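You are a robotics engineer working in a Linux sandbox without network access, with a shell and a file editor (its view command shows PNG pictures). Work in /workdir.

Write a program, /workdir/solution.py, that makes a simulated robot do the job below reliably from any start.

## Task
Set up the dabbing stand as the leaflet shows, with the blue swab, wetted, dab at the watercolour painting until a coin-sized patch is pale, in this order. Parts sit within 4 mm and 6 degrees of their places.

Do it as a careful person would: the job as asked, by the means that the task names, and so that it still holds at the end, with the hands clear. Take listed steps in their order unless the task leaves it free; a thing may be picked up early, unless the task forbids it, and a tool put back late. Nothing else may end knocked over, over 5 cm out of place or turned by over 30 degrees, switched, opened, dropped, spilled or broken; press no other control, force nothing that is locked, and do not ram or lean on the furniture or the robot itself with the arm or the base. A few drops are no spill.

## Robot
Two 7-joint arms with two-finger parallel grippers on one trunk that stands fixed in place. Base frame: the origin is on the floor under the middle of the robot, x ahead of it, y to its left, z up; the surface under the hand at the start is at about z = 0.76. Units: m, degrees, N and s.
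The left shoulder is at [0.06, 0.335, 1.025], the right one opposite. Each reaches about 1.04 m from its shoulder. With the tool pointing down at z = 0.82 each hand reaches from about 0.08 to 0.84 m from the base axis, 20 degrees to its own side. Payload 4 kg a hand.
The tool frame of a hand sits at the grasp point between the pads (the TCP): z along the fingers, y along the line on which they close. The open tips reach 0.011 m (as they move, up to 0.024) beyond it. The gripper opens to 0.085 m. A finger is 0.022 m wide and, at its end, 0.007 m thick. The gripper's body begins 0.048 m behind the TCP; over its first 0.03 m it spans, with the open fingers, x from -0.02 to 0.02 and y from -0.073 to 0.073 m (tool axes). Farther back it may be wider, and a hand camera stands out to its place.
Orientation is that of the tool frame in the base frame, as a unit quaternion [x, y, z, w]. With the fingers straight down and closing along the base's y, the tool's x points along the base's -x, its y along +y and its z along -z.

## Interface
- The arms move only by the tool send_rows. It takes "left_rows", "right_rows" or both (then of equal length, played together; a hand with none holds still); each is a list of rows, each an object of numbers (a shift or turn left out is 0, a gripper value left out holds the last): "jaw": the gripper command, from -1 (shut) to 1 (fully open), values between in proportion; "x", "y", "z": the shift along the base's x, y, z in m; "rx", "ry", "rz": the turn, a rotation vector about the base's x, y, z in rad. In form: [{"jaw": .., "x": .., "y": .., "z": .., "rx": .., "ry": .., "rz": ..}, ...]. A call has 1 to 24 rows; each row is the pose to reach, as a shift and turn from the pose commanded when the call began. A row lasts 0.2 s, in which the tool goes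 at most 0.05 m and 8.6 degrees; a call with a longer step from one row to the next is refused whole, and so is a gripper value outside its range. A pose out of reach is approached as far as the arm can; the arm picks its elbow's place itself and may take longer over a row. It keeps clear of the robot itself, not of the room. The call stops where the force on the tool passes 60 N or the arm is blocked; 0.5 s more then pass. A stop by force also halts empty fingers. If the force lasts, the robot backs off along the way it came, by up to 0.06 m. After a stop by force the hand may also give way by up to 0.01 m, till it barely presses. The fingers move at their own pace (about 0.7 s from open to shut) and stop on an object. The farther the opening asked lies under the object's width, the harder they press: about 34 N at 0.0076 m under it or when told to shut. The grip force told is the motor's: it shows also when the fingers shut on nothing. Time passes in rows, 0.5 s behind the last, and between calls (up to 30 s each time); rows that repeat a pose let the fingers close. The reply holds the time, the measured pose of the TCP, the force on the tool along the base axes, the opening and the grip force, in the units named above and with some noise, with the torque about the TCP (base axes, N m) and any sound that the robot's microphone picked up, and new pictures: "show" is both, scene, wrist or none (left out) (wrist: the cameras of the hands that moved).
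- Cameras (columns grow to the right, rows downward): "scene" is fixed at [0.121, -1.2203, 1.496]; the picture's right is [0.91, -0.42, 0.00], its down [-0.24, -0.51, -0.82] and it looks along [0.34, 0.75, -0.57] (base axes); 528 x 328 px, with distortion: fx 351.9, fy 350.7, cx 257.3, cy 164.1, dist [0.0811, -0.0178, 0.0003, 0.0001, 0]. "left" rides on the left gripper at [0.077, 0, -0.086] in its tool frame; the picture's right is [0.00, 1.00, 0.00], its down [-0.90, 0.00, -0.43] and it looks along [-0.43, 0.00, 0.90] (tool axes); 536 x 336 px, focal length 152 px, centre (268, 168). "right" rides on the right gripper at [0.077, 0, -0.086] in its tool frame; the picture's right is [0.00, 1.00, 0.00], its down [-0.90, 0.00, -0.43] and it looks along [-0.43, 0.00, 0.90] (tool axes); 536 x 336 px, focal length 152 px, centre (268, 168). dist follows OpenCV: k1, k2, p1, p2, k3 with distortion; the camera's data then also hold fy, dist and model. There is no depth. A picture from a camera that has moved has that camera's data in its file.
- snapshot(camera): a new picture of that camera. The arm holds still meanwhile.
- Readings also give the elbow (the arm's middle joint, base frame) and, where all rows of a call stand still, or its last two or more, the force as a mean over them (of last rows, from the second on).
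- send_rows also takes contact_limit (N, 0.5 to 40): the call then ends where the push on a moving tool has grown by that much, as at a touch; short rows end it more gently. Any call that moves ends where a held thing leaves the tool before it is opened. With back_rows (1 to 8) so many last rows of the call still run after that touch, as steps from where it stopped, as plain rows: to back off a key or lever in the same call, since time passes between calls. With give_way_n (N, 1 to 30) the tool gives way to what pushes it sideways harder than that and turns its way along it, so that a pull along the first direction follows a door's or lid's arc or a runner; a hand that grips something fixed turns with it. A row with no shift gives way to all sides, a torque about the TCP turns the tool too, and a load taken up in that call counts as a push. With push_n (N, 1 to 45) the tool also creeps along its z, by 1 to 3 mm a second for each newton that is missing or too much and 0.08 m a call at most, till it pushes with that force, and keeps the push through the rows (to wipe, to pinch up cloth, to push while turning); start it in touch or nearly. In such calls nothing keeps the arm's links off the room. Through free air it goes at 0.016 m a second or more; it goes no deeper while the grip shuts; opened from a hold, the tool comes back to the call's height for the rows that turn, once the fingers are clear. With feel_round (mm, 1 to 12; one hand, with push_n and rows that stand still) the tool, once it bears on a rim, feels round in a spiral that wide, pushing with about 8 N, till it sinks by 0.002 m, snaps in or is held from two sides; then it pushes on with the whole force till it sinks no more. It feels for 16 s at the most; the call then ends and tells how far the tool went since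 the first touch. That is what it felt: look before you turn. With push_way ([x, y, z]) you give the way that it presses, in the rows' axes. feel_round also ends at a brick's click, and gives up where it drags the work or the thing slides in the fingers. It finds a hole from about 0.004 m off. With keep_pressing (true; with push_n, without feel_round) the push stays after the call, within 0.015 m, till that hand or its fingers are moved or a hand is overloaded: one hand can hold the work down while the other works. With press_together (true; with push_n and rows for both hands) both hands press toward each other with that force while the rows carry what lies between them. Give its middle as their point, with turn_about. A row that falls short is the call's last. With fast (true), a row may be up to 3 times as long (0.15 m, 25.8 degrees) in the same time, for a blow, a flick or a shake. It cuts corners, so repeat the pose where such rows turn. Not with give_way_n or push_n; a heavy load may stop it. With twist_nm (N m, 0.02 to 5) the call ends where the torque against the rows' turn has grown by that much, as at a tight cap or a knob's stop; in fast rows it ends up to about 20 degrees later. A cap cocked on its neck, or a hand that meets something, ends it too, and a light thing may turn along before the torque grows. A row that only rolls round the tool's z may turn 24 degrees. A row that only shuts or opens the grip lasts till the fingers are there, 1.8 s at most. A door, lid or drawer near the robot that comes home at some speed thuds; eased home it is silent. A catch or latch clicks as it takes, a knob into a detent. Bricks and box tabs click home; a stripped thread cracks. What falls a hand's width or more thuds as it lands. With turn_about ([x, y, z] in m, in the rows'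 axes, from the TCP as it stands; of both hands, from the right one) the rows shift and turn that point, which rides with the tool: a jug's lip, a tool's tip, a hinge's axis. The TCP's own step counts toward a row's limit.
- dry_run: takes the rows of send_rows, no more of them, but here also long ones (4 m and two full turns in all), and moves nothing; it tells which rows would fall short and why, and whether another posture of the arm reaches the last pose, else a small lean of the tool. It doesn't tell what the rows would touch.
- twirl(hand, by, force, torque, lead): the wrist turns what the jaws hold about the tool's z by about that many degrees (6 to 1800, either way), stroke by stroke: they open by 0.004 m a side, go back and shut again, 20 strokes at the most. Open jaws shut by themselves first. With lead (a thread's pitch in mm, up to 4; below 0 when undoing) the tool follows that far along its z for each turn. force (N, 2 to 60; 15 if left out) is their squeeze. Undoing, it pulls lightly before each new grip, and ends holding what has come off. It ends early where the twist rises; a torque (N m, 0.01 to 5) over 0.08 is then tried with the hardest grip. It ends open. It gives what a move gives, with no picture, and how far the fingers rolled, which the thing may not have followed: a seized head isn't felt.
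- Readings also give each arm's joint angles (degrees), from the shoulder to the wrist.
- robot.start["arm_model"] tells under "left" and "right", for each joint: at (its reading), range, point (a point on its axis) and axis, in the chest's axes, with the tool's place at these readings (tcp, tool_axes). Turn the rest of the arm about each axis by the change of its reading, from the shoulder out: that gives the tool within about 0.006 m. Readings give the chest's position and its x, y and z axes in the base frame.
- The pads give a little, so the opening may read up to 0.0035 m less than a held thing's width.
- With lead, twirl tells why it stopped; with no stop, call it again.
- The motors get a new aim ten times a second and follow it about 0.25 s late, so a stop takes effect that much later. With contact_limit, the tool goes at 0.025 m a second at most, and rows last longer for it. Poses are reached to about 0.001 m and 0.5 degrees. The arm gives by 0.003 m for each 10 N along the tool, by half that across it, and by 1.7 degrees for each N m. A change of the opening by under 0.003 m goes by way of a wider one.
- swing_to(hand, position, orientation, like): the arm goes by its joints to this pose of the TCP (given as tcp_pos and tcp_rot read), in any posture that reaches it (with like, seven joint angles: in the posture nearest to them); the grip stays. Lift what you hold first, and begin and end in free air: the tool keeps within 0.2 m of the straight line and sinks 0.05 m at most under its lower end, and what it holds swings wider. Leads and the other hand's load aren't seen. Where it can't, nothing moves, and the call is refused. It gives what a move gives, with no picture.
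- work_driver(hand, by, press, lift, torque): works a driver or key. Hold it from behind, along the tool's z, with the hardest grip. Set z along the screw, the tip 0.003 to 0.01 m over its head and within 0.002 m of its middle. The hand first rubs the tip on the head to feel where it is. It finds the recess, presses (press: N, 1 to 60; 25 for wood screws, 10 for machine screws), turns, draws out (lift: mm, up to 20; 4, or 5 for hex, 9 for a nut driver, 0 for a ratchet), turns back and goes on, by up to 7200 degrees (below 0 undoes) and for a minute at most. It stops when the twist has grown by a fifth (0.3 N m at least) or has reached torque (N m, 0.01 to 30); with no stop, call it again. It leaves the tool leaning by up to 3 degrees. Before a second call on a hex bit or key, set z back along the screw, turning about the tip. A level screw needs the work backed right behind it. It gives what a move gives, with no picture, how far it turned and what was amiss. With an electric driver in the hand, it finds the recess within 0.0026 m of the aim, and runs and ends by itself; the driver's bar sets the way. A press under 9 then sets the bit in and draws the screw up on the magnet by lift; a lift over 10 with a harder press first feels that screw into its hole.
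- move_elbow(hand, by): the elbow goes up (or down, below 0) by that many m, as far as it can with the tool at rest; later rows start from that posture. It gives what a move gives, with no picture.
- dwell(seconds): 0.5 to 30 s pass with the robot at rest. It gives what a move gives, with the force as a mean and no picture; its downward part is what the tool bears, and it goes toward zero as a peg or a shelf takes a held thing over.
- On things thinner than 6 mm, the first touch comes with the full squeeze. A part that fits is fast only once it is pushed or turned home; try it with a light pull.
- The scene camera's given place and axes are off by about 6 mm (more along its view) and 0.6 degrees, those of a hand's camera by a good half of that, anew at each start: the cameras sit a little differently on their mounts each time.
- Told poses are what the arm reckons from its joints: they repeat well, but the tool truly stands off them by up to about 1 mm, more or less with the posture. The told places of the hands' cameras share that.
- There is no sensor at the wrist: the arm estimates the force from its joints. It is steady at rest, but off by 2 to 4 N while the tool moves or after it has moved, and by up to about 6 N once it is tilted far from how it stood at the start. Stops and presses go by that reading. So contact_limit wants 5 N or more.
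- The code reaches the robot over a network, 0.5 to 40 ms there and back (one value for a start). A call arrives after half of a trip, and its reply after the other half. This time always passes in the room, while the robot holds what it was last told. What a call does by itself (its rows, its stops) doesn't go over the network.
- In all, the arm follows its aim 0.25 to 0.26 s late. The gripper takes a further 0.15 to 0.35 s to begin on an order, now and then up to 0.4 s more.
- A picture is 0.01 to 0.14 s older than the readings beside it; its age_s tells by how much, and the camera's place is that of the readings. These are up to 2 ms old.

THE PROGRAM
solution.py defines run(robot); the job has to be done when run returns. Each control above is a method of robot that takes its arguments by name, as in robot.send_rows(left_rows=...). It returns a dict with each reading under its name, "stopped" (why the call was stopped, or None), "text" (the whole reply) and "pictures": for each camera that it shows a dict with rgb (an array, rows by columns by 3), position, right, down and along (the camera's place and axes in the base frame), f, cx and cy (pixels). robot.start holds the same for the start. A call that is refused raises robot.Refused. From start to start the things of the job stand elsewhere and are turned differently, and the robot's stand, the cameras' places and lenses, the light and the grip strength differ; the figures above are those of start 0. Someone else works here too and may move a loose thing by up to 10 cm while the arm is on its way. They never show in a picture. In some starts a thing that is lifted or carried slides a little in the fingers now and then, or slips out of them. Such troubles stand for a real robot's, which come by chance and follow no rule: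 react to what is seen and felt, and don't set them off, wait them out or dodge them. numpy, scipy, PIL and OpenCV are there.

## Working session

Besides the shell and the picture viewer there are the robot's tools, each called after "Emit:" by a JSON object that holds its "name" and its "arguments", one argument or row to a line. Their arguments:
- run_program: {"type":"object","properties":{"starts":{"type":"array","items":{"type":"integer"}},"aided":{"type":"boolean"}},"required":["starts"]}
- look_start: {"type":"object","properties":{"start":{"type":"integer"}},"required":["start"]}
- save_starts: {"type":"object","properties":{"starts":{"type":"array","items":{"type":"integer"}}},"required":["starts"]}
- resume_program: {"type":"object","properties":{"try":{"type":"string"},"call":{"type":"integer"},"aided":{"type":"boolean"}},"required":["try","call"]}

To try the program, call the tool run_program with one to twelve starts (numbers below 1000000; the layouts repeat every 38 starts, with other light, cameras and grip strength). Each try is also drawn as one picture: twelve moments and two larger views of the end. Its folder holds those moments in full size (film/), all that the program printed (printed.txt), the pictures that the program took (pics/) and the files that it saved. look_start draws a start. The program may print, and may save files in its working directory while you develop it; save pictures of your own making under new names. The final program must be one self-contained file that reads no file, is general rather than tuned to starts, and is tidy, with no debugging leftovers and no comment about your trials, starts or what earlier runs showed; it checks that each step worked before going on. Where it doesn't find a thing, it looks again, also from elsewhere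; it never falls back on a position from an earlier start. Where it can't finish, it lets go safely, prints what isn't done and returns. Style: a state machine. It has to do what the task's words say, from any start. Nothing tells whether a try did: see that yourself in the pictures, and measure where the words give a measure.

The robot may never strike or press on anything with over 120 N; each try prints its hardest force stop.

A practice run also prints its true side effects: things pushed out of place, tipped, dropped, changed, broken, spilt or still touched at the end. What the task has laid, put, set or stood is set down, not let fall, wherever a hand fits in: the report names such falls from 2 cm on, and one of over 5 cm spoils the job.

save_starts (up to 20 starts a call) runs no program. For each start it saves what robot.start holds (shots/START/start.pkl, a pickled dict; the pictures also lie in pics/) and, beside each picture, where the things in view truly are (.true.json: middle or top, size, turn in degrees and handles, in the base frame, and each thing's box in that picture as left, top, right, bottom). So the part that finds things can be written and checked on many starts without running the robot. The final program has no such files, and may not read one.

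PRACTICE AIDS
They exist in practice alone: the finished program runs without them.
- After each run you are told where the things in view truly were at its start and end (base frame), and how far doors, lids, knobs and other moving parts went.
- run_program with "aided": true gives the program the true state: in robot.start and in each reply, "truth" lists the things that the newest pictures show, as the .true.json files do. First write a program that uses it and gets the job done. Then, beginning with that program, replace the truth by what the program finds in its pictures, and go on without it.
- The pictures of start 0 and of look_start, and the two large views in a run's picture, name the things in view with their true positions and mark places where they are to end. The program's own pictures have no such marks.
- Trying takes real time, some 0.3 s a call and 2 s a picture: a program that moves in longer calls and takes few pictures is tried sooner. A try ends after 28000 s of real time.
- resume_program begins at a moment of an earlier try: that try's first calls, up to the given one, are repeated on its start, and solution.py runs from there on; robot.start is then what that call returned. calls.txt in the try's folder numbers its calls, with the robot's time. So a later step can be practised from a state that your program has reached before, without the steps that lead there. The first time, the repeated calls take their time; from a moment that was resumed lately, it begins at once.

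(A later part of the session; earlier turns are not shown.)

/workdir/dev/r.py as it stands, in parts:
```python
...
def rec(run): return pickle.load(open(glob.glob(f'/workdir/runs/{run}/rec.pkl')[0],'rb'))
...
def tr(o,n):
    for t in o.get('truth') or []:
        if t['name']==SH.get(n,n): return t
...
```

```bash
cd /workdir/dev
python3 r.py 021_start13 76 106 | grep -v "fit " | cut -c1-150; python3 -c "
from r import *
for run in ['021_start13','021_start7','021_start12','021_start4']:
  print(run)
  for t,o,c in rec(run)['log']:
    T=tr(o,'swab'); h=list(o['pictures'])[-1]
    if T and t.endswith('sw/look') and 0.001<o[h+'_grip_width']<0.006:
        M=Rotation.from_quat(o[h+'_tcp_rot']).as_matrix(); print('  ',c,h,'tilt',T['tilt'],'in tool',((np.array(T['centre'])-o[h+'_tcp_pos'])@M*1000).round(1))
"
```

```text
76 153s settle/recover_swab/close_on_swab/go l [0.6789 0.3504 0.7815] y176 t54.4 w0.0205 F [ 0. -0.  1.] {'contact_limit': 6} 9 (left hand): the force
77 154s ttle/recover_swab/close_on_swab/grip l [0.6793 0.3504 0.782 ] y176 t53.8 w0.0027 F [ 0. -1.  2.] {'contact_limit': 40}  
78 156s settle/recover_swab/go l [0.6786 0.3507 0.8476] y176 t53.8 w0.0027 F [-0. -2.  0.]   
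79 160s settle/recover_swab/go l [0.6789 0.351  0.9501] y176 t0.4 w0.0027 F [1. 0. 1.]   
80 165s recover_swab/go_home/withdraw/go l [0.4311 0.2347 1.0828] y21 t0.3 w0.0027 F [ 1. -0.  1.]   
81 167s recover_swab/go_home/withdraw/go l [0.3993 0.2198 1.0994] y0 t0.5 w0.0027 F [ 1. -0.  1.]   
82 168s settle/recover_swab/go_home l [0.4002 0.2202 1.1   ] y-0 t0.3 w0.0027 F [-1. -0. -1.]   
83 169s settle/sw/look l [0.4001 0.2201 1.0999] y-0 t0.3 w0.0027 F [-0. -0. -0.] {'contact_limit': 40}  
84 170s settle/decide l [0.4001 0.2201 1.0999] y-0 t0.3 w0.0027 F [-0. -0. -0.] {'contact_limit': 40}  
85 dry settle/stand_swab/carry_swab/can_pass every row is in reach
86 173s settle/stand_swab/carry_swab/go l [ 0.768  -0.061   0.8968] y-19 t34.9 w0.0024 F [-1.  0.  1.]   
87 175s settle/stand_swab/feel_paper/go l [ 0.768  -0.0602  0.8273] y-19 t35.2 w0.0024 F [ 0. -1.  0.]   
88 177s settle/stand_swab/feel_paper/go l [ 0.7683 -0.06    0.8155] y-19 t35.0 w0.0024 F [0. 0. 1.] {'contact_limit': 7}  
89 178s settle/stand_swab/feel_paper l [ 0.7682 -0.0598  0.8146] y-19 t35.0 w0.0024 F [ 0. -0.  2.]   
90 179s settle/stand_swab/feel_paper l [ 0.7682 -0.0599  0.8147] y-19 t35.0 w0.0024 F [ 0. -0.  1.]   
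91 180s settle/stand_swab/feel_paper l [ 0.7683 -0.06    0.8139] y-19 t35.0 w0.0024 F [-0. -0.  2.]   
92 181s settle/stand_swab/feel_paper l [ 0.7683 -0.0601  0.8139] y-19 t35.0 w0.0024 F [0. 0. 2.]   
93 182s settle/stand_swab/feel_paper l [ 0.7684 -0.0598  0.8126] y-19 t35.0 w0.0024 F [ 0. -0.  2.]   
94 182s settle/stand_swab/feel_paper l [ 0.7683 -0.0598  0.8126] y-19 t35.0 w0.0024 F [ 0. -0.  2.]   
95 183s settle/stand_swab/feel_paper l [ 0.7683 -0.06    0.8116] y-19 t35.1 w0.0024 F [ 0. -1.  2.]   
96 184s settle/stand_swab/feel_paper l [ 0.7683 -0.06    0.8116] y-19 t35.0 w0.0024 F [ 0. -1.  2.]   
97 185s settle/stand_swab/feel_paper l [ 0.7683 -0.0598  0.8108] y-19 t35.1 w0.0024 F [ 0. -1.  1.]   
98 186s settle/stand_swab/feel_paper l [ 0.7683 -0.0598  0.8108] y-19 t35.1 w0.0024 F [ 0. -1.  2.]   
99 187s settle/stand_swab/feel_paper l [ 0.7684 -0.0599  0.81  ] y-19 t35.1 w0.0024 F [ 0. -1.  2.]   
100 188s settle/stand_swab/feel_paper l [ 0.7683 -0.0599  0.81  ] y-19 t35.1 w0.0024 F [ 0. -1.  2.]   
101 189s settle/stand_swab/feel_paper l [ 0.7683 -0.0599  0.8099] y-19 t35.1 w0.0024 F [ 0. -1.  3.]   
102 190s settle/stand_swab/feel_paper l [ 0.7683 -0.0599  0.8099] y-19 t35.2 w0.0024 F [ 0. -1.  4.]   
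103 191s settle/stand_swab/grip l [ 0.7685 -0.0603  0.8087] y-19 t35.2 w0.0200 F [ 1. -1.  1.] {'contact_limit': 40}  
104 193s settle/stand_swab/go l [ 0.7359 -0.0488  0.8577] y-19 t35.2 w0.0200 F [ 1.  0. -1.]   
105 194s settle/sw/look l [ 0.7359 -0.0491  0.8573] y-19 t35.2 w0.0200 F [ 0.  0. -1.] {'contact_limit': 40}  
106 195s find_swab/use/withdraw/go l [ 0.7354 -0.0494  0.89  ] y-19 t35.2 w0.0200 F [ 1. -0. -0.]   
021_start13
   83 left tilt 145 in tool [-6.9  0.  24.9]
021_start7
   77 left tilt 143 in tool [-7.7 -0.2 24.2]
   118 left tilt 40 in tool [-7.1  0.1 24.7]
   155 right tilt 36 in tool [-1.1 -0.1 18.7]
   194 left tilt 37 in tool [-7.1 -0.5 25.9]
021_start12
   88 right tilt 144 in tool [-8.  -0.2 24.3]
   133 left tilt 11 in tool [-10.3   0.1  24.6]
021_start4
   87 right tilt 143 in tool [-7.   0.1 24. ]
   127 left tilt 126 in tool [-6.5 -0.1 24.9]
```

```bash
cd /workdir/dev; wc -l vis.py motion.py job.py; cat mk.sh; cat job.py
```

```text
  471 vis.py
  171 motion.py
  726 job.py
 1368 total
#!/bin/bash
# mk.sh final | dev [STOP_AT] [extra.py]
cd /workdir/dev
if [ "$1" = final ]; then cat vis.py motion.py job.py > ../solution.py
else cat vis.py motion.py job.py tail.py $3 > ../solution.py; [ -n "$2" ] && sed -i "s/^STOP_AT=None/STOP_AT='$2'/" ../solution.py; fi
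python3 -c "import sys;sys.path.insert(0,'/workdir');sys.dont_write_bytecode=True;import solution" && echo built
# ---------------------------------------------------------------- the job

CARRY_HEIGHT = TABLE + 0.075    # of the foot of what is carried: over the cups in the stand
FINGER_ROOM = 0.020             # by which the fingers open wider than a part

# Places to look from: x, y toward the arm's own side, z, yaw toward that side, tilt.
NEAR_LOOKOUTS = ((0.40, 0.22, 1.06, 0, 0), (0.46, 0.04, 1.06, 20, 0), (0.34, 0.42, 1.08, 45, 0))
FAR_LOOKOUTS = ((0.56, 0.20, 1.08, 0, 15), (0.56, 0.02, 1.06, 0, 15), (0.48, 0.42, 1.10, 30, 15))

SWAB_TILT = 35.0        # the fingers slant across the swab, so that they hold its stick alone
SWAB_ROOM = 0.02        # how wide they open round it
SWAB_HOLD = np.array([-0.0114, 0.0, 0.0527])    # from its foot to the TCP, in the axes of the hand's heading
DAB_PITCH, PATCH_RADIUS = 0.00305, 0.0135
DAB_DEPTH, DAB_LIFT = 0.0005, 0.004
PALE = 0.45             # the share of the colour that has to be gone
COIN = 0.022            # the least width of the pale patch
MAP_CELL = 0.001


def dab_rounds():
    """Seven interleaved rounds of dabs that together cover the patch evenly, as offsets from its middle."""
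    rounds = [[] for _ in range(7)]
    for i in range(-6, 7):
        for j in range(-6, 7):
            offset = DAB_PITCH * (i * heading(0) + j * heading(60))
            if np.linalg.norm(offset) < PATCH_RADIUS:
                rounds[(i + 3 * j) % 7].append(offset)
    return [short_tour(offsets, PATCH_RADIUS * heading(137 * k)) for k, offsets in enumerate(rounds)]


def swab_grasp(foot, axis, yaw):
    """The stance that takes a swab with this foot and axis, and the swab's axes with x toward the fingertips."""
    lean = math.atan2(axis @ heading(yaw), axis[2])
    axes = about_z(yaw) @ turn([0, lean, 0])
    return Stance(foot + axes @ SWAB_HOLD, yaw, SWAB_TILT - math.degrees(lean)), axes


def short_tour(points, start):
    rest, tour = list(points), [start]
    while rest:
        tour.append(rest.pop(int(np.argmin([apart(point, tour[-1]) for point in rest]))))
    return tour[1:]


@dataclass
class Load:
    """What a hand holds."""
    arm: Arm
    thing: Thing
    width: float
    taken: Stance           # where the hand closed on it
    offset: np.ndarray      # from the TCP to a part's top or the swab's foot, in the axes of the hand's heading
    tilt: float             # of the hand, at which the thing is upright
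    yaw: float = 0.0        # of the hand, for setting a part in
    firm: bool = True
    pattern: np.ndarray = None      # how the camera saw it at first
    slide: float = 0.0

    @property
    def is_held(self):
        return abs(self.arm.opening - self.width) < min(0.0025, self.width / 2)

    @property
    def pose(self):
        yaw = self.arm.aim.yaw
        return np.r_[self.arm.tcp + self.reach(yaw), yaw + 90 * (self.width > self.thing.size[1])]

    def reach(self, yaw):
        return about_z(yaw) @ self.offset - self.slide * UP

    def stance_for(self, place, yaw):
        return Stance(place - self.reach(yaw), yaw, self.tilt)

    def check(self):
        if not self.is_held:
            raise Setback(f"the {self.thing.name} is no longer held")

    def watch(self, view):
        """Notes how far a part has slid down in the fingers since they closed on it."""
        self.check()
        slides, pose = np.arange(-0.002, 0.02, 0.0005), self.pose
        likeness = [self.pattern @ rim_pattern(view, self.thing, pose + [0, 0, self.slide - each, 0])
                    for each in slides]
        if max(likeness) > 0.3:
            self.slide = slides[np.argmax(likeness)]


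class Job:
    """A state machine: each state does one step, checks it, and returns the next state."""

    def __init__(self, robot):
        self.robot = robot
        self.left, self.right = Arm(robot, "left"), Arm(robot, "right")
        self.arm = None         # the arm at work; the other one is parked
        self.ready = False
        self.where = {}         # the swab is listed only while it is lost, with the place to search round
        self.mistaken = []
        self.calibrated = set()
        self.seated = []
        self.stand_checked = False
        self.load = None
        self.patch = self.patch_stance = self.patch_before = None
        self.rounds = dab_rounds()
        self.touch_ups = 0
        self.paper = TABLE + PAINTING.height
        self.swab_used = self.pale = False
        self.setbacks = Counter()

    def run(self):
        state = self.get_ready
        while state:
            try:
                state = state()
            except (Setback, self.robot.Refused) as trouble:
                print(f"{state.__name__}: {trouble}")
                step = state.__name__, len(self.seated)
                self.setbacks[step] += 1
                state = self.decide if self.setbacks[step] <= 5 else self.give_up

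    # ---- shared steps

    def use(self, arm):
        """Parks the other arm and brings this one home."""
        if self.arm not in (None, arm):
            self.arm.withdraw(self.arm.parked)
        self.arm = arm
        arm.go_home()
        return arm

    def seat(self, part, stand=None):
        stand = self.where[STAND] if stand is None else stand
        return np.r_[placed(np.r_[SEATS[part], part.height - SEAT_DEPTH], stand), stand[3]]

    def look_for(self, thing, arms, lookouts):
        """Looks from one place after the other till the thing shows."""
        for k in range(len(lookouts)):
            x, y, z, yaw, tilt = lookouts[(k + sum(other is thing for other, _ in self.mistaken)) % len(lookouts)]
            for arm in arms:
                view = self.use(arm).look(Stance(np.array([x, y * arm.side, z]), yaw * arm.side, tilt))
                self.note(view, [thing])
                if thing in self.where:
                    return
        self.mistaken.clear()
        raise Setback(f"the {thing.name} is nowhere to be seen")

    def note(self, view, things, scores=None):
        """Keeps the best sighting of each thing within reach of the hands."""
        scores = {} if scores is None else scores
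        for thing in things:
            for score, pose in search(view, thing, view.place + 0.1 * heading(0), 0.45):
                if thing is STAND:
                    result = self.fit_stand(view, pose, (0, 180))
                    score, pose = result.merit, result.pose
                elif thing is not PAINTING:
                    score *= fit([view], thing, pose, (0.02, 0.003, 15), (3, 1.5)).match ** 2
                far = min(apart(pose, arm.shoulder) for arm in (self.left, self.right))
                in_reach = pose[0] > 0.235 and far < (0.74 if thing in SEATS else 0.9)
                known = any(other is thing and apart(pose, place) < 0.025 for other, place in self.mistaken)
                if in_reach and not known and score > scores.get(thing, 0):
                    scores[thing], self.where[thing] = score, pose

    def forget(self, thing):
        self.mistaken.append((thing, self.where.pop(thing)))
        raise Setback(f"the {thing.name} isn't where it seemed to be")

    def fit_stand(self, view, pose, flips=(0,)):
        fits = []
        for flip in flips:
            guess = pose + [0, 0, 0, flip]
            clear = view.without(part.bulk(self.seat(part, guess)) for part in self.seated)
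            fits.append(fit([clear], STAND, guess, (0.02, 0.003 * (self.arm not in self.calibrated), 8), (8, 4, 2, 1.5)))
        return max(fits, key=lambda result: result.match)

    def watch_stand(self, view):
        """Measures the stand anew, also where it was moved; tells how far that is from where it was."""
        known = self.where[STAND]
        result = self.fit_stand(view, known)
        if result.match < 0.8:
            others = [self.fit_stand(view, pose, (0, 180)) for _, pose in search(view, STAND, known, 0.14)]
            result = max([result] + others, key=lambda each: each.merit)
        if not result.good:
            raise Setback("the stand isn't where it was")
        self.where[STAND] = np.r_[result.pose[:2], TABLE + STAND.height, result.pose[3]]
        return apart(known, result.pose)

    def is_seat(self, part, pose):
        seat = self.seat(part)
        square_on = part.is_round or abs(wrapped(pose[3] - seat[3], 180)) < 5
        return square_on and np.linalg.norm(pose[:3] - seat[:3]) < 0.004

    def sits(self, view, part):
        result = fit([view], part, self.seat(part), (0.01, 0.0003, 10), (4, 2, 1.5))
        return result.good and self.is_seat(part, result.pose)

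    # ---- states: getting ready

    def decide(self):
        load = self.load
        if load:
            load.arm.follow([load.arm.aim], contact_limit=40)
            if not load.is_held:
                print(f"The {load.thing.name} has left the fingers.")
                self.where[load.thing] = np.r_[at_height(load.pose, TABLE + load.thing.height), load.pose[3]]
                self.load = None
        if not self.ready:
            return self.get_ready
        if self.load and self.load.thing in SEATS:
            return self.seat_part
        if self.load and not (self.load.firm and self.load.arm is self.left):
            return self.stand_swab
        if self.load:
            return self.wet_swab if self.rounds and self.stand_checked else self.return_swab
        if len(self.calibrated) < 2:
            return self.calibrate
        if len(self.seated) < len(SEATS):
            return self.pick_part
        if not self.stand_checked:
            return self.check_stand
        if self.patch is None:
            return self.choose_patch
        if SWAB in self.where:
            return self.recover_swab
        if self.rounds:
            return self.take_swab
        return self.finish if self.pale or self.touch_ups > 3 else self.check_patch

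    def get_ready(self):
        scores = {}
        for arm in (self.left, self.right):
            arm.withdraw(arm.home)
        for arm in (self.left, self.right):
            self.use(arm)
            self.note(arm.look(arm.home.at(1.06), opening=0.085), [STAND, *SEATS], scores)
        self.ready = True
        return self.decide

    def calibrate(self):
        """Finds how a hand's camera truly sits, from views of the stand with the hand turned round."""
        arm = self.left if self.right in self.calibrated else self.right
        if STAND not in self.where:
            self.look_for(STAND, (self.right, self.left), NEAR_LOOKOUTS)
        self.use(arm)
        views = []
        for twist, height, along in ((15, 0.20, 0), (15, 0.115, 0.07), (15, 0.115, -0.07), (100, 0.14, 0),
                                     (180, 0.115, 0)):
            place = at_height(placed(along * heading(0), self.where[STAND]), TABLE + height)
            views.append(arm.look(arm.within_reach(Stance(place, arm.yaw_at(place, twist)))))
            if len(views) == 1:
                try:
                    self.watch_stand(views[0])
                except Setback:
                    self.forget(STAND)
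        result = fit(views, STAND, self.where[STAND], (0.02, 0, 8), (12, 6, 3, 1.5), arm.mount)
        if result.match < 0.8:
            raise Setback("the views of the stand don't agree")
        arm.mount = result.mount
        self.where[STAND] = np.r_[result.pose[:2], TABLE + STAND.height, result.pose[3]]
        self.calibrated.add(arm)
        return self.decide

    # ---- states: setting up the stand

    def crowding(self, stance, opening, apart_from=None):
        """By how much the hand comes too near the stand and the parts."""
        half, tip = opening / 2, tip_reach(opening)
        sections = ((0.011, half, 0), (0.011, half + 0.008, 0), (0.014, half + 0.015, 0.02), (0.02, half + 0.028, 0.04),
                    (0.04, 0.04, 0.1), (0.04, 0.04, 0.14))
        points = np.vstack([box_corners((-x, 0, x), (-y, y), (tip - z,)) for x, y, z in sections]
                           + [box_corners((0.06, 0.095), (-0.02, 0.02), (-0.075,))])
        points = stance.place + points @ stance.axes.T
        gaps = [0.012]
        for thing, pose in self.where.items():
            if thing not in (apart_from, SWAB):
                beside = thing.beyond((points - pose[:3]) @ about_z(pose[3]))
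                gaps.append(np.maximum(beside, 3 * (points[:, 2] - pose[2])).min())
        return 0.012 - min(gaps)

    def grasp_stance(self, part, pose, yaw, tilt):
        quarters = 0 if part.is_round else round((yaw - pose[3]) / 90)
        width = part.size[0 if quarters % 2 else 1]
        tips = pose[:3] - UP * (part.grip_depth - 0.011 * abs(math.sin(math.radians(tilt))))
        return Stance(tips, yaw, tilt).backed(tip_reach(width)), width

    def plan_grasp(self, arm, part, pose):
        """The yaw to take the part with, the yaw to set it in with, and the hand's tilt."""
        def choices(target, tilt):
            for yaw in target[3] + np.arange(-720, 721, 15 if part.is_round else 90):
                stance, width = self.grasp_stance(part, target, yaw, tilt)
                if 5 <= arm.twist_of(stance) <= 230 and 0.246 < arm.stretch(stance) < 0.725:
                    camera = stance.place + 0.077 * stance.axes[:, 0]
                    yield stance, width, (abs(arm.twist_of(stance) - 50) / 2 + 2000 * max(0.23 - camera[0], 0)
                                          + 15000 * self.crowding(stance, width + FINGER_ROOM, part))

        options = []
        for tilt in (0.0, -12.0):
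            puts = list(choices(self.seat(part), tilt))
            for take, width, cost in choices(pose, tilt):
                fitting = [(cost + more + abs(put.yaw - take.yaw) / 4 + 10 * abs(tilt) + 600 * width, take, put)
                           for put, same, more in puts if same == width]
                options += sorted(fitting, key=lambda option: option[0])[:2]
        for _, take, put in sorted(options, key=lambda option: option[0])[:30]:
            carry = take.place[2] + CARRY_HEIGHT - (pose[2] - part.height)
            if arm.can_pass([take.shifted(0.06 * UP), take, take.at(carry), put.at(carry), put, put.at(carry)]):
                return take.yaw, put.yaw, take.tilt
        raise Setback(f"the {arm.hand} arm finds no way to take the {part.name} to its recess")

    def pick_part(self):
        part = next(each for each in SEATS if each not in self.seated)
        if part not in self.where:
            self.look_for(part, (self.right, self.left), NEAR_LOOKOUTS)
        pose, seat = self.where[part], self.seat(part)
        arms = sorted((self.right, self.left), key=lambda each: max(apart(pose, each.shoulder),
< truncated lines 324-454 >
...ithin_reach(Stance(at_height(patch, TABLE + 0.055), arm.yaw_at(patch, 20)))
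        self.patch_before = pigment(arm.look(self.patch_stance), patch + square(0.08, MAP_CELL))
        self.patch = patch
        return self.decide

    def sight_holder(self, view):
        """The holder's pose, also where it was moved."""
        known = self.where[HOLDER]
        guesses = [known] + [pose for _, pose in search(view, HOLDER, known, 0.12)]
        result = max((fit([view], HOLDER, pose, (0.02, 0, 15)) for pose in guesses), key=lambda each: each.merit)
        return result.pose if result.merit > 0.72 else self.forget(HOLDER)

    def swab_in_holder(self):
        """Looks at the holder from the side and from behind; returns the swab's foot and axis, or None."""
        if HOLDER not in self.where:
            self.look_for(HOLDER, (self.left,), FAR_LOOKOUTS)
        arm, holder = self.use(self.left), self.where[HOLDER]
        yaw = arm.yaw_at(holder, 80)
        stance = Stance(at_height(holder, TABLE + 0.14) - 0.04 * heading(yaw), yaw, 8)
        aside = arm.look(arm.within_reach(stance), opening=0.06)
        holder = self.where[HOLDER] = self.sight_holder(aside)
        yaw = arm.yaw_at(holder, 10)
        near = Stance(holder[:3] + about_z(yaw) @ SWAB_HOLD + 0.03 * (UP - heading(yaw)), yaw, SWAB_TILT)
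        behind = arm.look(near.at(arm.aim.place[2]), near, opening=0.04)
        result = fit([aside, behind], HOLDER, holder, (0.01, 0, 8), (4, 2, 1.5))
        if not result.good:
            raise Setback("the two views of the holder don't agree")
        self.where[HOLDER] = result.pose
        return standing_swab([aside, behind], result.pose[:3] - HOLE_DEPTH * UP)

    def take_swab(self):
        arm, swab = self.left, self.swab_in_holder()
        if swab is None:
            self.where[SWAB] = self.where[HOLDER]
            raise Setback("the swab isn't in its holder")
        self.close_on_swab(*swab, arm.aim.yaw)
        arm.go(arm.aim.shifted(0.03 * UP), step=0.008)
        return self.decide

    def close_on_swab(self, foot, axis, yaw):
        """Brings the fingers round the stick, as far as there is room for them, and takes it."""
        arm = self.arm
        take, axes = swab_grasp(foot, axis, yaw)
        if arm.go(take.shifted(0.03 * UP), step=0.012, opening=SWAB_ROOM, contact_limit=8):
            arm.go(take.shifted(arm.lag), step=0.004, contact_limit=6)
            arm.grip(0.0)
        offset = (foot - arm.tcp) @ axes * [1, 0, 1]
        load = Load(arm, SWAB, STICK, arm.aim, offset, SWAB_TILT, firm=offset[0] + SWAB_HOLD[0] < 0.003)
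        if not load.is_held:
            arm.grip(SWAB_ROOM)
            arm.go(arm.aim.shifted(0.06 * UP))
            raise Setback("the fingers didn't close on the swab's stick")
        self.load = load

    def find_swab(self):
        """Looks round where the swab was lost; returns its middle and axis, and two views of it."""
        lost = self.where[SWAB]
        arm = self.use(min((self.left, self.right), key=lambda each: apart(lost, each.shoulder)))

        def look_at(place, twist):
            stance = Stance(np.clip(at_height(place, TABLE + 0.12), (0.33, -0.3, 0), (0.8, 0.6, 1)),
                            arm.yaw_at(place, twist), 25)
            return arm.look(arm.within_reach(stance), opening=0.085)

        dismissed = []
        for reach, bearing in [(0, 0)] + [(0.1, 60 * k + 25 * self.setbacks.total()) for k in range(6)]:
            place = lost[:3] + reach * heading(bearing)
            score, middle, axis = sight_swab(look_at(place, 30).without(dismissed), place, 0.2)
            if score > 0.12:
                rough = arm.view().behind(middle, TABLE + 0.02)
                views = [look_at(rough, twist) for twist in (5, 85)]
                score, *swab = max((locate_swab(pair, *sight_swab(pair[0], rough, 0.07)[1:])
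                                    for pair in (views, views[::-1])), key=lambda each: each[0])
                if score > 0.22:
                    return *swab, views
                dismissed.append(middle + box_corners(*[(-0.015, 0.015)] * 3))
        raise Setback("the swab is nowhere to be seen")

    def plan_swab_grasp(self, middle, axis):
        """Brings out an arm that can take the swab; returns its way there and the swab's axis as it will hold it."""
        for arm in (self.left, self.right):
            options = []
            for top, twist in itertools.product((axis, -axis), range(0, 261, 5)):
                yaw = arm.yaw_at(middle, twist)
                skew = top @ heading(yaw + 90)
                upper = unit(top - skew * heading(yaw + 90))
                take, _ = swab_grasp(middle - SWAB.height / 2 * upper, upper, yaw)
                if abs(skew) < 0.4 and -62 < take.tilt < 40 and 0.26 < arm.stretch(take) < 0.72:
                    options.append((abs(skew) + abs(arm.stretch(take) - 0.55) + abs(twist - 100) / 1000
                                    + 50 * self.crowding(take.shifted(0.009 * UP), SWAB_ROOM), take, upper))
            if options:
                self.use(arm)
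            for _, take, upper in sorted(options, key=lambda option: option[0])[:20]:
                path = [arm.within_reach(Stance(at_height(take.place, FREE_HEIGHT), take.yaw, tilt))
                        for tilt in (0, take.tilt)] + [take.shifted(0.075 * UP)]
                if arm.can_pass([*path, take]):
                    return path, upper
        raise Setback("the swab lies where no hand can take it")

    def recover_swab(self):
        """Picks up a swab that has fallen, with the fingers at the same slant to it as ever."""
        if HOLDER in self.where and apart(self.where[SWAB], self.where[HOLDER]) < 0.04 and self.swab_in_holder():
            del self.where[SWAB]
            return self.decide
        middle, axis, views = self.find_swab()
        self.where[SWAB] = middle
        path, upper = self.plan_swab_grasp(middle, axis)
        arm = self.arm
        score, middle, _ = refine_swab([*views, arm.look(*path, opening=0.06)], middle, axis)
        self.close_on_swab(middle - SWAB.height / 2 * upper, upper, arm.aim.yaw)
        del self.where[SWAB]
        arm.go(arm.aim.at(path[-1].place[2]), step=0.015)
        arm.go(*path[1::-1])
        arm.go_home()
        return self.decide

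    def stand_swab(self):
        """Stands the swab on the patch, for the left hand to take it with a full grip."""
        arm = self.arm
        self.carry_swab(self.patch, self.paper - 0.004)
        self.feel_paper(self.patch)
        arm.grip(SWAB_ROOM)
        self.load, self.where[SWAB] = None, self.patch
        arm.go(arm.aim.backed(0.06), step=0.02)
        return self.decide

    def carry_swab(self, goal, lowest, look=False):
        """Brings the swab's foot over the goal, with a yaw at which the arm can also lower it there."""
        arm, load = self.arm, self.load
        height = CARRY_HEIGHT + 0.01
        risen = arm.aim.at(max(arm.aim.place[2], load.stance_for(height * UP, 0).place[2]))

        def awkwardness(stance):
            low = stance.shifted((lowest - height) * UP)
            return (abs(arm.twist_of(stance) - 15) + 3000 * max(0.33 - arm.stretch(low), 0)
                    + 3000 * max(0.2 - low.wrist[0], 0) + 3000 * max(arm.stretch(stance) - 0.71, 0))

        stances = [load.stance_for(at_height(goal, height), arm.yaw_at(goal, twist)) for twist in range(-10, 140, 10)]
        for stance in sorted(stances, key=awkwardness):
            if arm.can_pass([risen, stance, stance.shifted((lowest - height) * UP)]):
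                return arm.go(risen, stance, look=look)
        arm.go_home()
        raise Setback("the swab can't be brought there")

    def wet_swab(self):
        """Rinses a used swab in the yellow cup, and wets it in the blue one."""
        arm = self.arm
        for cup, plunges in ((YELLOW_CUP, 2), (BLUE_CUP, 1))[not self.swab_used:]:
            seat = self.seat(cup)
            floor = seat[2] - cup.height
            self.carry_swab(seat, floor + 0.02, look=True)
            result = fit([arm.view()], cup, seat, (0.01, 0.0005, 0), (4, 2, 1.5))
            if result.match < 0.45 or apart(result.pose, seat) > 0.005:
                self.stand_checked = False
                raise Setback(f"the {cup.name} isn't where it was")
            over = arm.aim
            deep = self.load.stance_for(at_height(seat, floor + 0.02), over.yaw)
            stir, drained = 0.011 * deep.axes[:, 1], deep.shifted(0.023 * UP)
            plunge = [deep, deep, deep.shifted(stir), deep.shifted(-stir), deep, drained, drained]
            arm.follow([drained] + plunge * plunges + [drained, over])
        return self.dab

    def feel_paper(self, spot):
        """Lowers the swab in small steps till the hand sinks no more; returns the stance where it just touches."""
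        arm, load = self.arm, self.load
        start = load.stance_for(at_height(spot, self.paper + 0.002), arm.aim.yaw)
        arm.go(start.shifted(0.012 * UP))
        if not arm.go(start, step=0.002, contact_limit=7):
            self.paper = load.pose[2]
            arm.go(arm.aim.shifted(0.02 * UP))
            raise Setback("the swab met the paper early")
        heights = [arm.tcp[2]]
        while len(heights) < 4 or heights[-4] - heights[-1] > 0.00045:
            if len(heights) > 30:
                raise Setback("the swab doesn't meet the paper")
            arm.follow([arm.aim.shifted(-0.00025 * UP), arm.aim.shifted(-0.0005 * UP)])
            heights.append(arm.tcp[2])
        self.paper = load.pose[2]
        return start.at(heights[-1])

    def dab(self):
        """One round of light, straight dabs; the swab moves sideways only while it is lifted."""
        arm, offsets = self.arm, self.rounds[0]
        self.carry_swab(self.patch + offsets[0], self.paper - 0.004)
        self.swab_used = True
        middle = self.feel_paper(self.patch + offsets[0]).shifted(-offsets[0])
        arm.follow([middle.shifted(offsets.pop(0) + DAB_LIFT * UP)] * 2)
        profile = (DAB_LIFT, DAB_LIFT, 0.0008, -DAB_DEPTH, -DAB_DEPTH, 0.001, DAB_LIFT, DAB_LIFT)
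        while offsets:
            batch, offsets[:] = offsets[:3], offsets[3:]
            if not arm.follow([middle.shifted(offset + z * UP) for offset in batch for z in profile], contact_limit=9):
                break
        early = bool(arm.reply["stopped"])
        if not offsets:
            self.rounds.pop(0)
        arm.go(arm.aim.shifted(0.02 * UP))
        if early or not self.load.is_held:
            raise Setback("a dab did not go as it should")
        return self.decide

    def check_patch(self):
        """Compares the patch with how it looked before, and plans more dabs where colour is left."""
        arm = self.use(self.right)
        places = square(0.08, MAP_CELL)
        radius = np.linalg.norm(places, axis=-1)
        view = arm.look(self.patch_stance.at(TABLE + 0.13), self.patch_stance)
        left = pigment(view, self.patch + places) / np.maximum(self.patch_before, 0.05)
        gone = 1 - left / np.median(left[(radius > 0.02) & (radius < 0.026)])
        pale = (gone > PALE) & (radius < 0.02)
        width = 2 * MAP_CELL * math.sqrt(pale.sum() / math.pi)
        middle = places[pale].mean(0) if width > COIN / 2 else np.zeros(3)
        core = np.linalg.norm(places - middle, axis=-1) < COIN / 2 - 0.001
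        self.pale = width >= COIN and pale[core].mean() > 0.95
        print(f"The pale patch is {1000 * width:.0f} mm wide; {gone[core].mean():.0%} of its colour is gone.")
        self.touch_ups += 1
        if not self.pale and self.touch_ups <= 3:
            for offsets in dab_rounds():
                self.rounds.append([offset for offset in offsets if np.linalg.norm(offset) < COIN / 2 and
                                    gone[np.linalg.norm(places - middle - offset, axis=-1) < 0.002].mean() < PALE])
            coloured = [offset for offsets in self.rounds for offset in offsets]
            self.rounds = [short_tour(coloured[k:k + 8], middle) for k in range(0, len(coloured), 8)]
        return self.decide

    def return_swab(self):
        """Stands the swab in its holder; if it bears on the holder's top, feels round for the hole."""
        arm, load = self.arm, self.load
        if HOLDER not in self.where:
            self.look_for(HOLDER, (arm,), FAR_LOOKOUTS)
        known = self.where[HOLDER]
        self.carry_swab(known, TABLE, look=True)
        seen = self.sight_holder(arm.view())
        if apart(seen, known) > 0.004:
            self.where[HOLDER] = seen
            raise Setback("the holder has been moved")
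        floor = known[:3] - HOLE_DEPTH * UP
        goal = load.stance_for(floor, arm.aim.yaw)
        arm.go(goal.shifted((HOLE_DEPTH + 0.012) * UP))
        arm.go(goal.shifted((HOLE_DEPTH + 0.004) * UP), step=0.003, contact_limit=7)
        arm.go(goal.shifted(arm.lag + 0.0005 * UP), step=0.002, contact_limit=6)
        if arm.tcp[2] > goal.place[2] + 0.008:
            arm.follow([arm.aim] * 3, push_n=6, feel_round=4, push_way=[0, 0, -1])
        load.check()
        if arm.tcp[2] > goal.place[2] + 0.008:
            arm.go(arm.aim.shifted(0.03 * UP))
            self.where[HOLDER] = self.sight_holder(arm.look(arm.aim.shifted(0.03 * UP)))
            raise Setback("the swab doesn't go into its holder")
        arm.grip(0.04)
        self.load, self.stand_checked = None, False
        if standing_swab([arm.look(arm.aim.backed(0.06), step=0.02)], floor) is None:
            self.where[SWAB] = known
        return self.decide

    # ---- states: ending

    def give_up(self):
        """Sets down what is held, where it was taken."""
        if self.load:
            arm, load = self.load.arm, self.load
            try:
                if arm is not self.arm:
                    self.use(arm)
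                arm.withdraw(arm.within_reach(load.taken.at(TABLE + 0.16)))
                arm.go(load.taken.shifted(0.05 * UP))
                arm.go(load.taken.shifted(-0.005 * UP), step=0.003, contact_limit=7)
                arm.grip(max(load.width + 0.012, 0.03))
                self.load = None
            except (Setback, self.robot.Refused) as trouble:
                print(f"Not done: setting down what is held ({trouble}).")
        return self.finish

    def finish(self):
        try:
            if self.arm:
                self.arm.withdraw(self.arm.parked)
        except self.robot.Refused as trouble:
            print(f"Not done: parking the hand ({trouble}).")
        undone = [f"the {part.name} isn't in the stand" for part in SEATS if part not in self.seated]
        undone += ["the patch isn't pale"] * (not self.pale) + ["the swab isn't back in its holder"] * (SWAB in self.where)
        print("Not done: " + "; ".join(undone) + "." if undone else "The job is done.")
        return None


def run(robot):
    Job(robot).run()
```

```bash
cd /workdir/dev; sed -n 320,458p job.py
```

```text
            take_yaw, put_yaw, tilt = self.plan_grasp(arm, part, pose)
            take, width = self.grasp_stance(part, pose, take_yaw, tilt)
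            close = arm.look(take.at(pose[2] + 0.05), opening=width + FINGER_ROOM)
            result = fit([above, close], part, pose, (0.02, 0.006, 8))
            if not result.good:
                continue
            pose = self.where[part] = result.pose
            if self.is_seat(part, pose):
                return self.note_seated(part)
            take_yaw += 0 if part.is_round else wrapped(pose[3] - take_yaw, 90)
            take, width = self.grasp_stance(part, pose, take_yaw, tilt)
            if self.close_on(arm, part, pose, take, width):
                self.load.yaw = put_yaw
                return self.seat_part
        return self.forget(part)

    def sight_part(self, view, part, rough):
        """The part's pose from above; notes where its neighbours stand too."""
        for other in SEATS:
            if other is not part and other not in self.seated:
                for _, pose in search(view, other, rough, 0.13)[:1]:
                    self.where[other] = fit([view], other, pose, (0.02, 0.003, 15)).pose
        for pose in [pose for _, pose in search(view, part, rough, 0.13)] + [rough]:
            result = fit([view], part, pose, (0.02, 0.003, 15))
            if result.good:
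                self.where[part] = result.pose
                return result.pose
        return self.forget(part)

    def close_on(self, arm, part, pose, take, width):
        """Comes down round the part and takes it, if it still stands there; else rises again."""
        arm.go(take.at(pose[2] + tip_reach(width) + 0.006))
        if arm.go(take.shifted(arm.lag), step=0.005, contact_limit=10, look=True):
            result = fit([arm.view()], part, pose, (0.01, 0.0003, 8), (5, 3, 1.5))
            if result.match > 0.5 and apart(result.pose, pose) < 0.003:
                arm.grip(0.0, look=True)
                offset = (pose[:3] - arm.tcp) @ about_z(take.yaw) * [1, 0, 1]
                load = Load(arm, part, width, arm.aim, offset, take.tilt)
                if load.is_held:
                    self.load, load.pattern = load, rim_pattern(arm.view(), part, load.pose)
                    return True
                arm.grip(width + FINGER_ROOM)
        arm.go(take.at(pose[2] + 0.06))
        return False

    def seat_part(self):
        arm, load = self.arm, self.load
        part, top = load.thing, CARRY_HEIGHT + load.thing.height
        arm.go(arm.aim.at(load.stance_for(top * UP, 0).place[2]), step=0.02)
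        for _ in range(3):
            seat = self.seat(part)
            load.yaw += 0 if part.is_round else wrapped(seat[3] - load.yaw, 90)
            view = arm.look(load.stance_for(at_height(seat, top), load.yaw), step=0.035)
            load.watch(view)
            if self.watch_stand(view.without([part.bulk(load.pose)])) < 0.01:
                break
        seat = self.seat(part)
        load.yaw += 0 if part.is_round else wrapped(seat[3] - load.yaw, 90)
        self.lower_into(seat)
        arm.grip(load.width + 0.012)
        self.load, self.where[part] = None, seat
        if not self.sits(arm.look(arm.aim.at(seat[2] + 0.055), step=0.025), part):
            raise Setback(f"the {part.name} doesn't sit in its recess")
        return self.note_seated(part)

    def note_seated(self, part):
        self.seated.append(part)
        self.where[part] = self.seat(part)
        print(f"The {part.name} sits in its recess.")
        return self.decide

    def lower_into(self, seat):
        """Lowers the part till it bears; if it bears on the rim, feels round for the recess."""
        arm, load = self.arm, self.load
        goal = load.stance_for(seat[:3], load.yaw)
        arm.go(goal.shifted(0.05 * UP))
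        if arm.go(goal.shifted((SEAT_DEPTH + 0.008) * UP), step=0.005, contact_limit=8, look=True):
            load.watch(arm.view())
            arm.go(goal.shifted(arm.lag - 0.004 * UP), step=0.003, contact_limit=7)
        load.check()
        on_rim = seat[2] + SEAT_DEPTH - 0.004
        if load.pose[2] > on_rim:
            load.watch(arm.look(contact_limit=40))
        if load.pose[2] > on_rim:
            arm.follow([arm.aim] * 3, push_n=10, feel_round=4)
            load.check()
        if load.pose[2] > on_rim:
            raise Setback(f"the {load.thing.name} doesn't go into its recess")

    def check_stand(self):
        """Looks whether every part still sits, and takes up again any that doesn't."""
        stand = self.where[STAND]
        arm = self.use(self.arm)
        for twist in (20, 110):
            yaw = arm.yaw_at(stand, twist)
            view = arm.look(arm.within_reach(Stance(at_height(stand, TABLE + 0.19) + 0.04 * heading(yaw), yaw)))
            self.watch_stand(view)
            astray = [part for part in self.seated if not self.sits(view, part)]
            if not astray:
                self.stand_checked = True
                return self.decide
        self.seated = [part for part in self.seated if part not in astray]
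        raise Setback("out of place: " + ", ".join(part.name for part in astray))

    # ---- states: dabbing

    def choose_patch(self):
        """Picks the stretch of the painting that is most evenly coloured and has nothing lying on it."""
        self.where.pop(PAINTING, None)
        self.look_for(PAINTING, (self.right,), FAR_LOOKOUTS)
        arm, painting = self.right, self.where[PAINTING]
        view = arm.look(arm.within_reach(Stance(at_height(painting, TABLE + 0.13), arm.yaw_at(painting, 20))))
        found = search(view, PAINTING, painting, 0.04)
        if not found:
            self.forget(PAINTING)
        painting = found[0][1]
        places = painting[:3] + square(0.11, MAP_CELL)
        disc = np.uint8(np.linalg.norm(square(PATCH_RADIUS + 0.007, MAP_CELL), axis=-1) < PATCH_RADIUS + 0.007)
        strength = pigment(view, places)
        merit = cv2.erode(strength, disc) + 0.3 * cv2.filter2D(strength, -1, disc / disc.sum())
        merit -= 8 * np.maximum(np.linalg.norm((places - self.left.shoulder)[..., :2], axis=-1) - 0.86, 0)
        merit[PAINTING.beyond((places - painting[:3]) @ about_z(painting[3])) > -0.025] = -np.inf
        patch = places[np.unravel_index(merit.argmax(), merit.shape)]
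        self.patch_stance = arm.within_reach(Stance(at_height(patch, TABLE + 0.055), arm.yaw_at(patch, 20)))
        self.patch_before = pigment(arm.look(self.patch_stance), patch + square(0.08, MAP_CELL))
        self.patch = patch
        return self.decide

    def sight_holder(self, view):
        """The holder's pose, also where it was moved."""
        known = self.where[HOLDER]
        guesses = [known] + [pose for _, pose in search(view, HOLDER, known, 0.12)]
        result = max((fit([view], HOLDER, pose, (0.02, 0, 15)) for pose in guesses), key=lambda each: each.merit)
        return result.pose if result.merit > 0.72 else self.forget(HOLDER)

    def swab_in_holder(self):
        """Looks at the holder from the side and from behind; returns the swab's foot and axis, or None."""
        if HOLDER not in self.where:
            self.look_for(HOLDER, (self.left,), FAR_LOOKOUTS)
```

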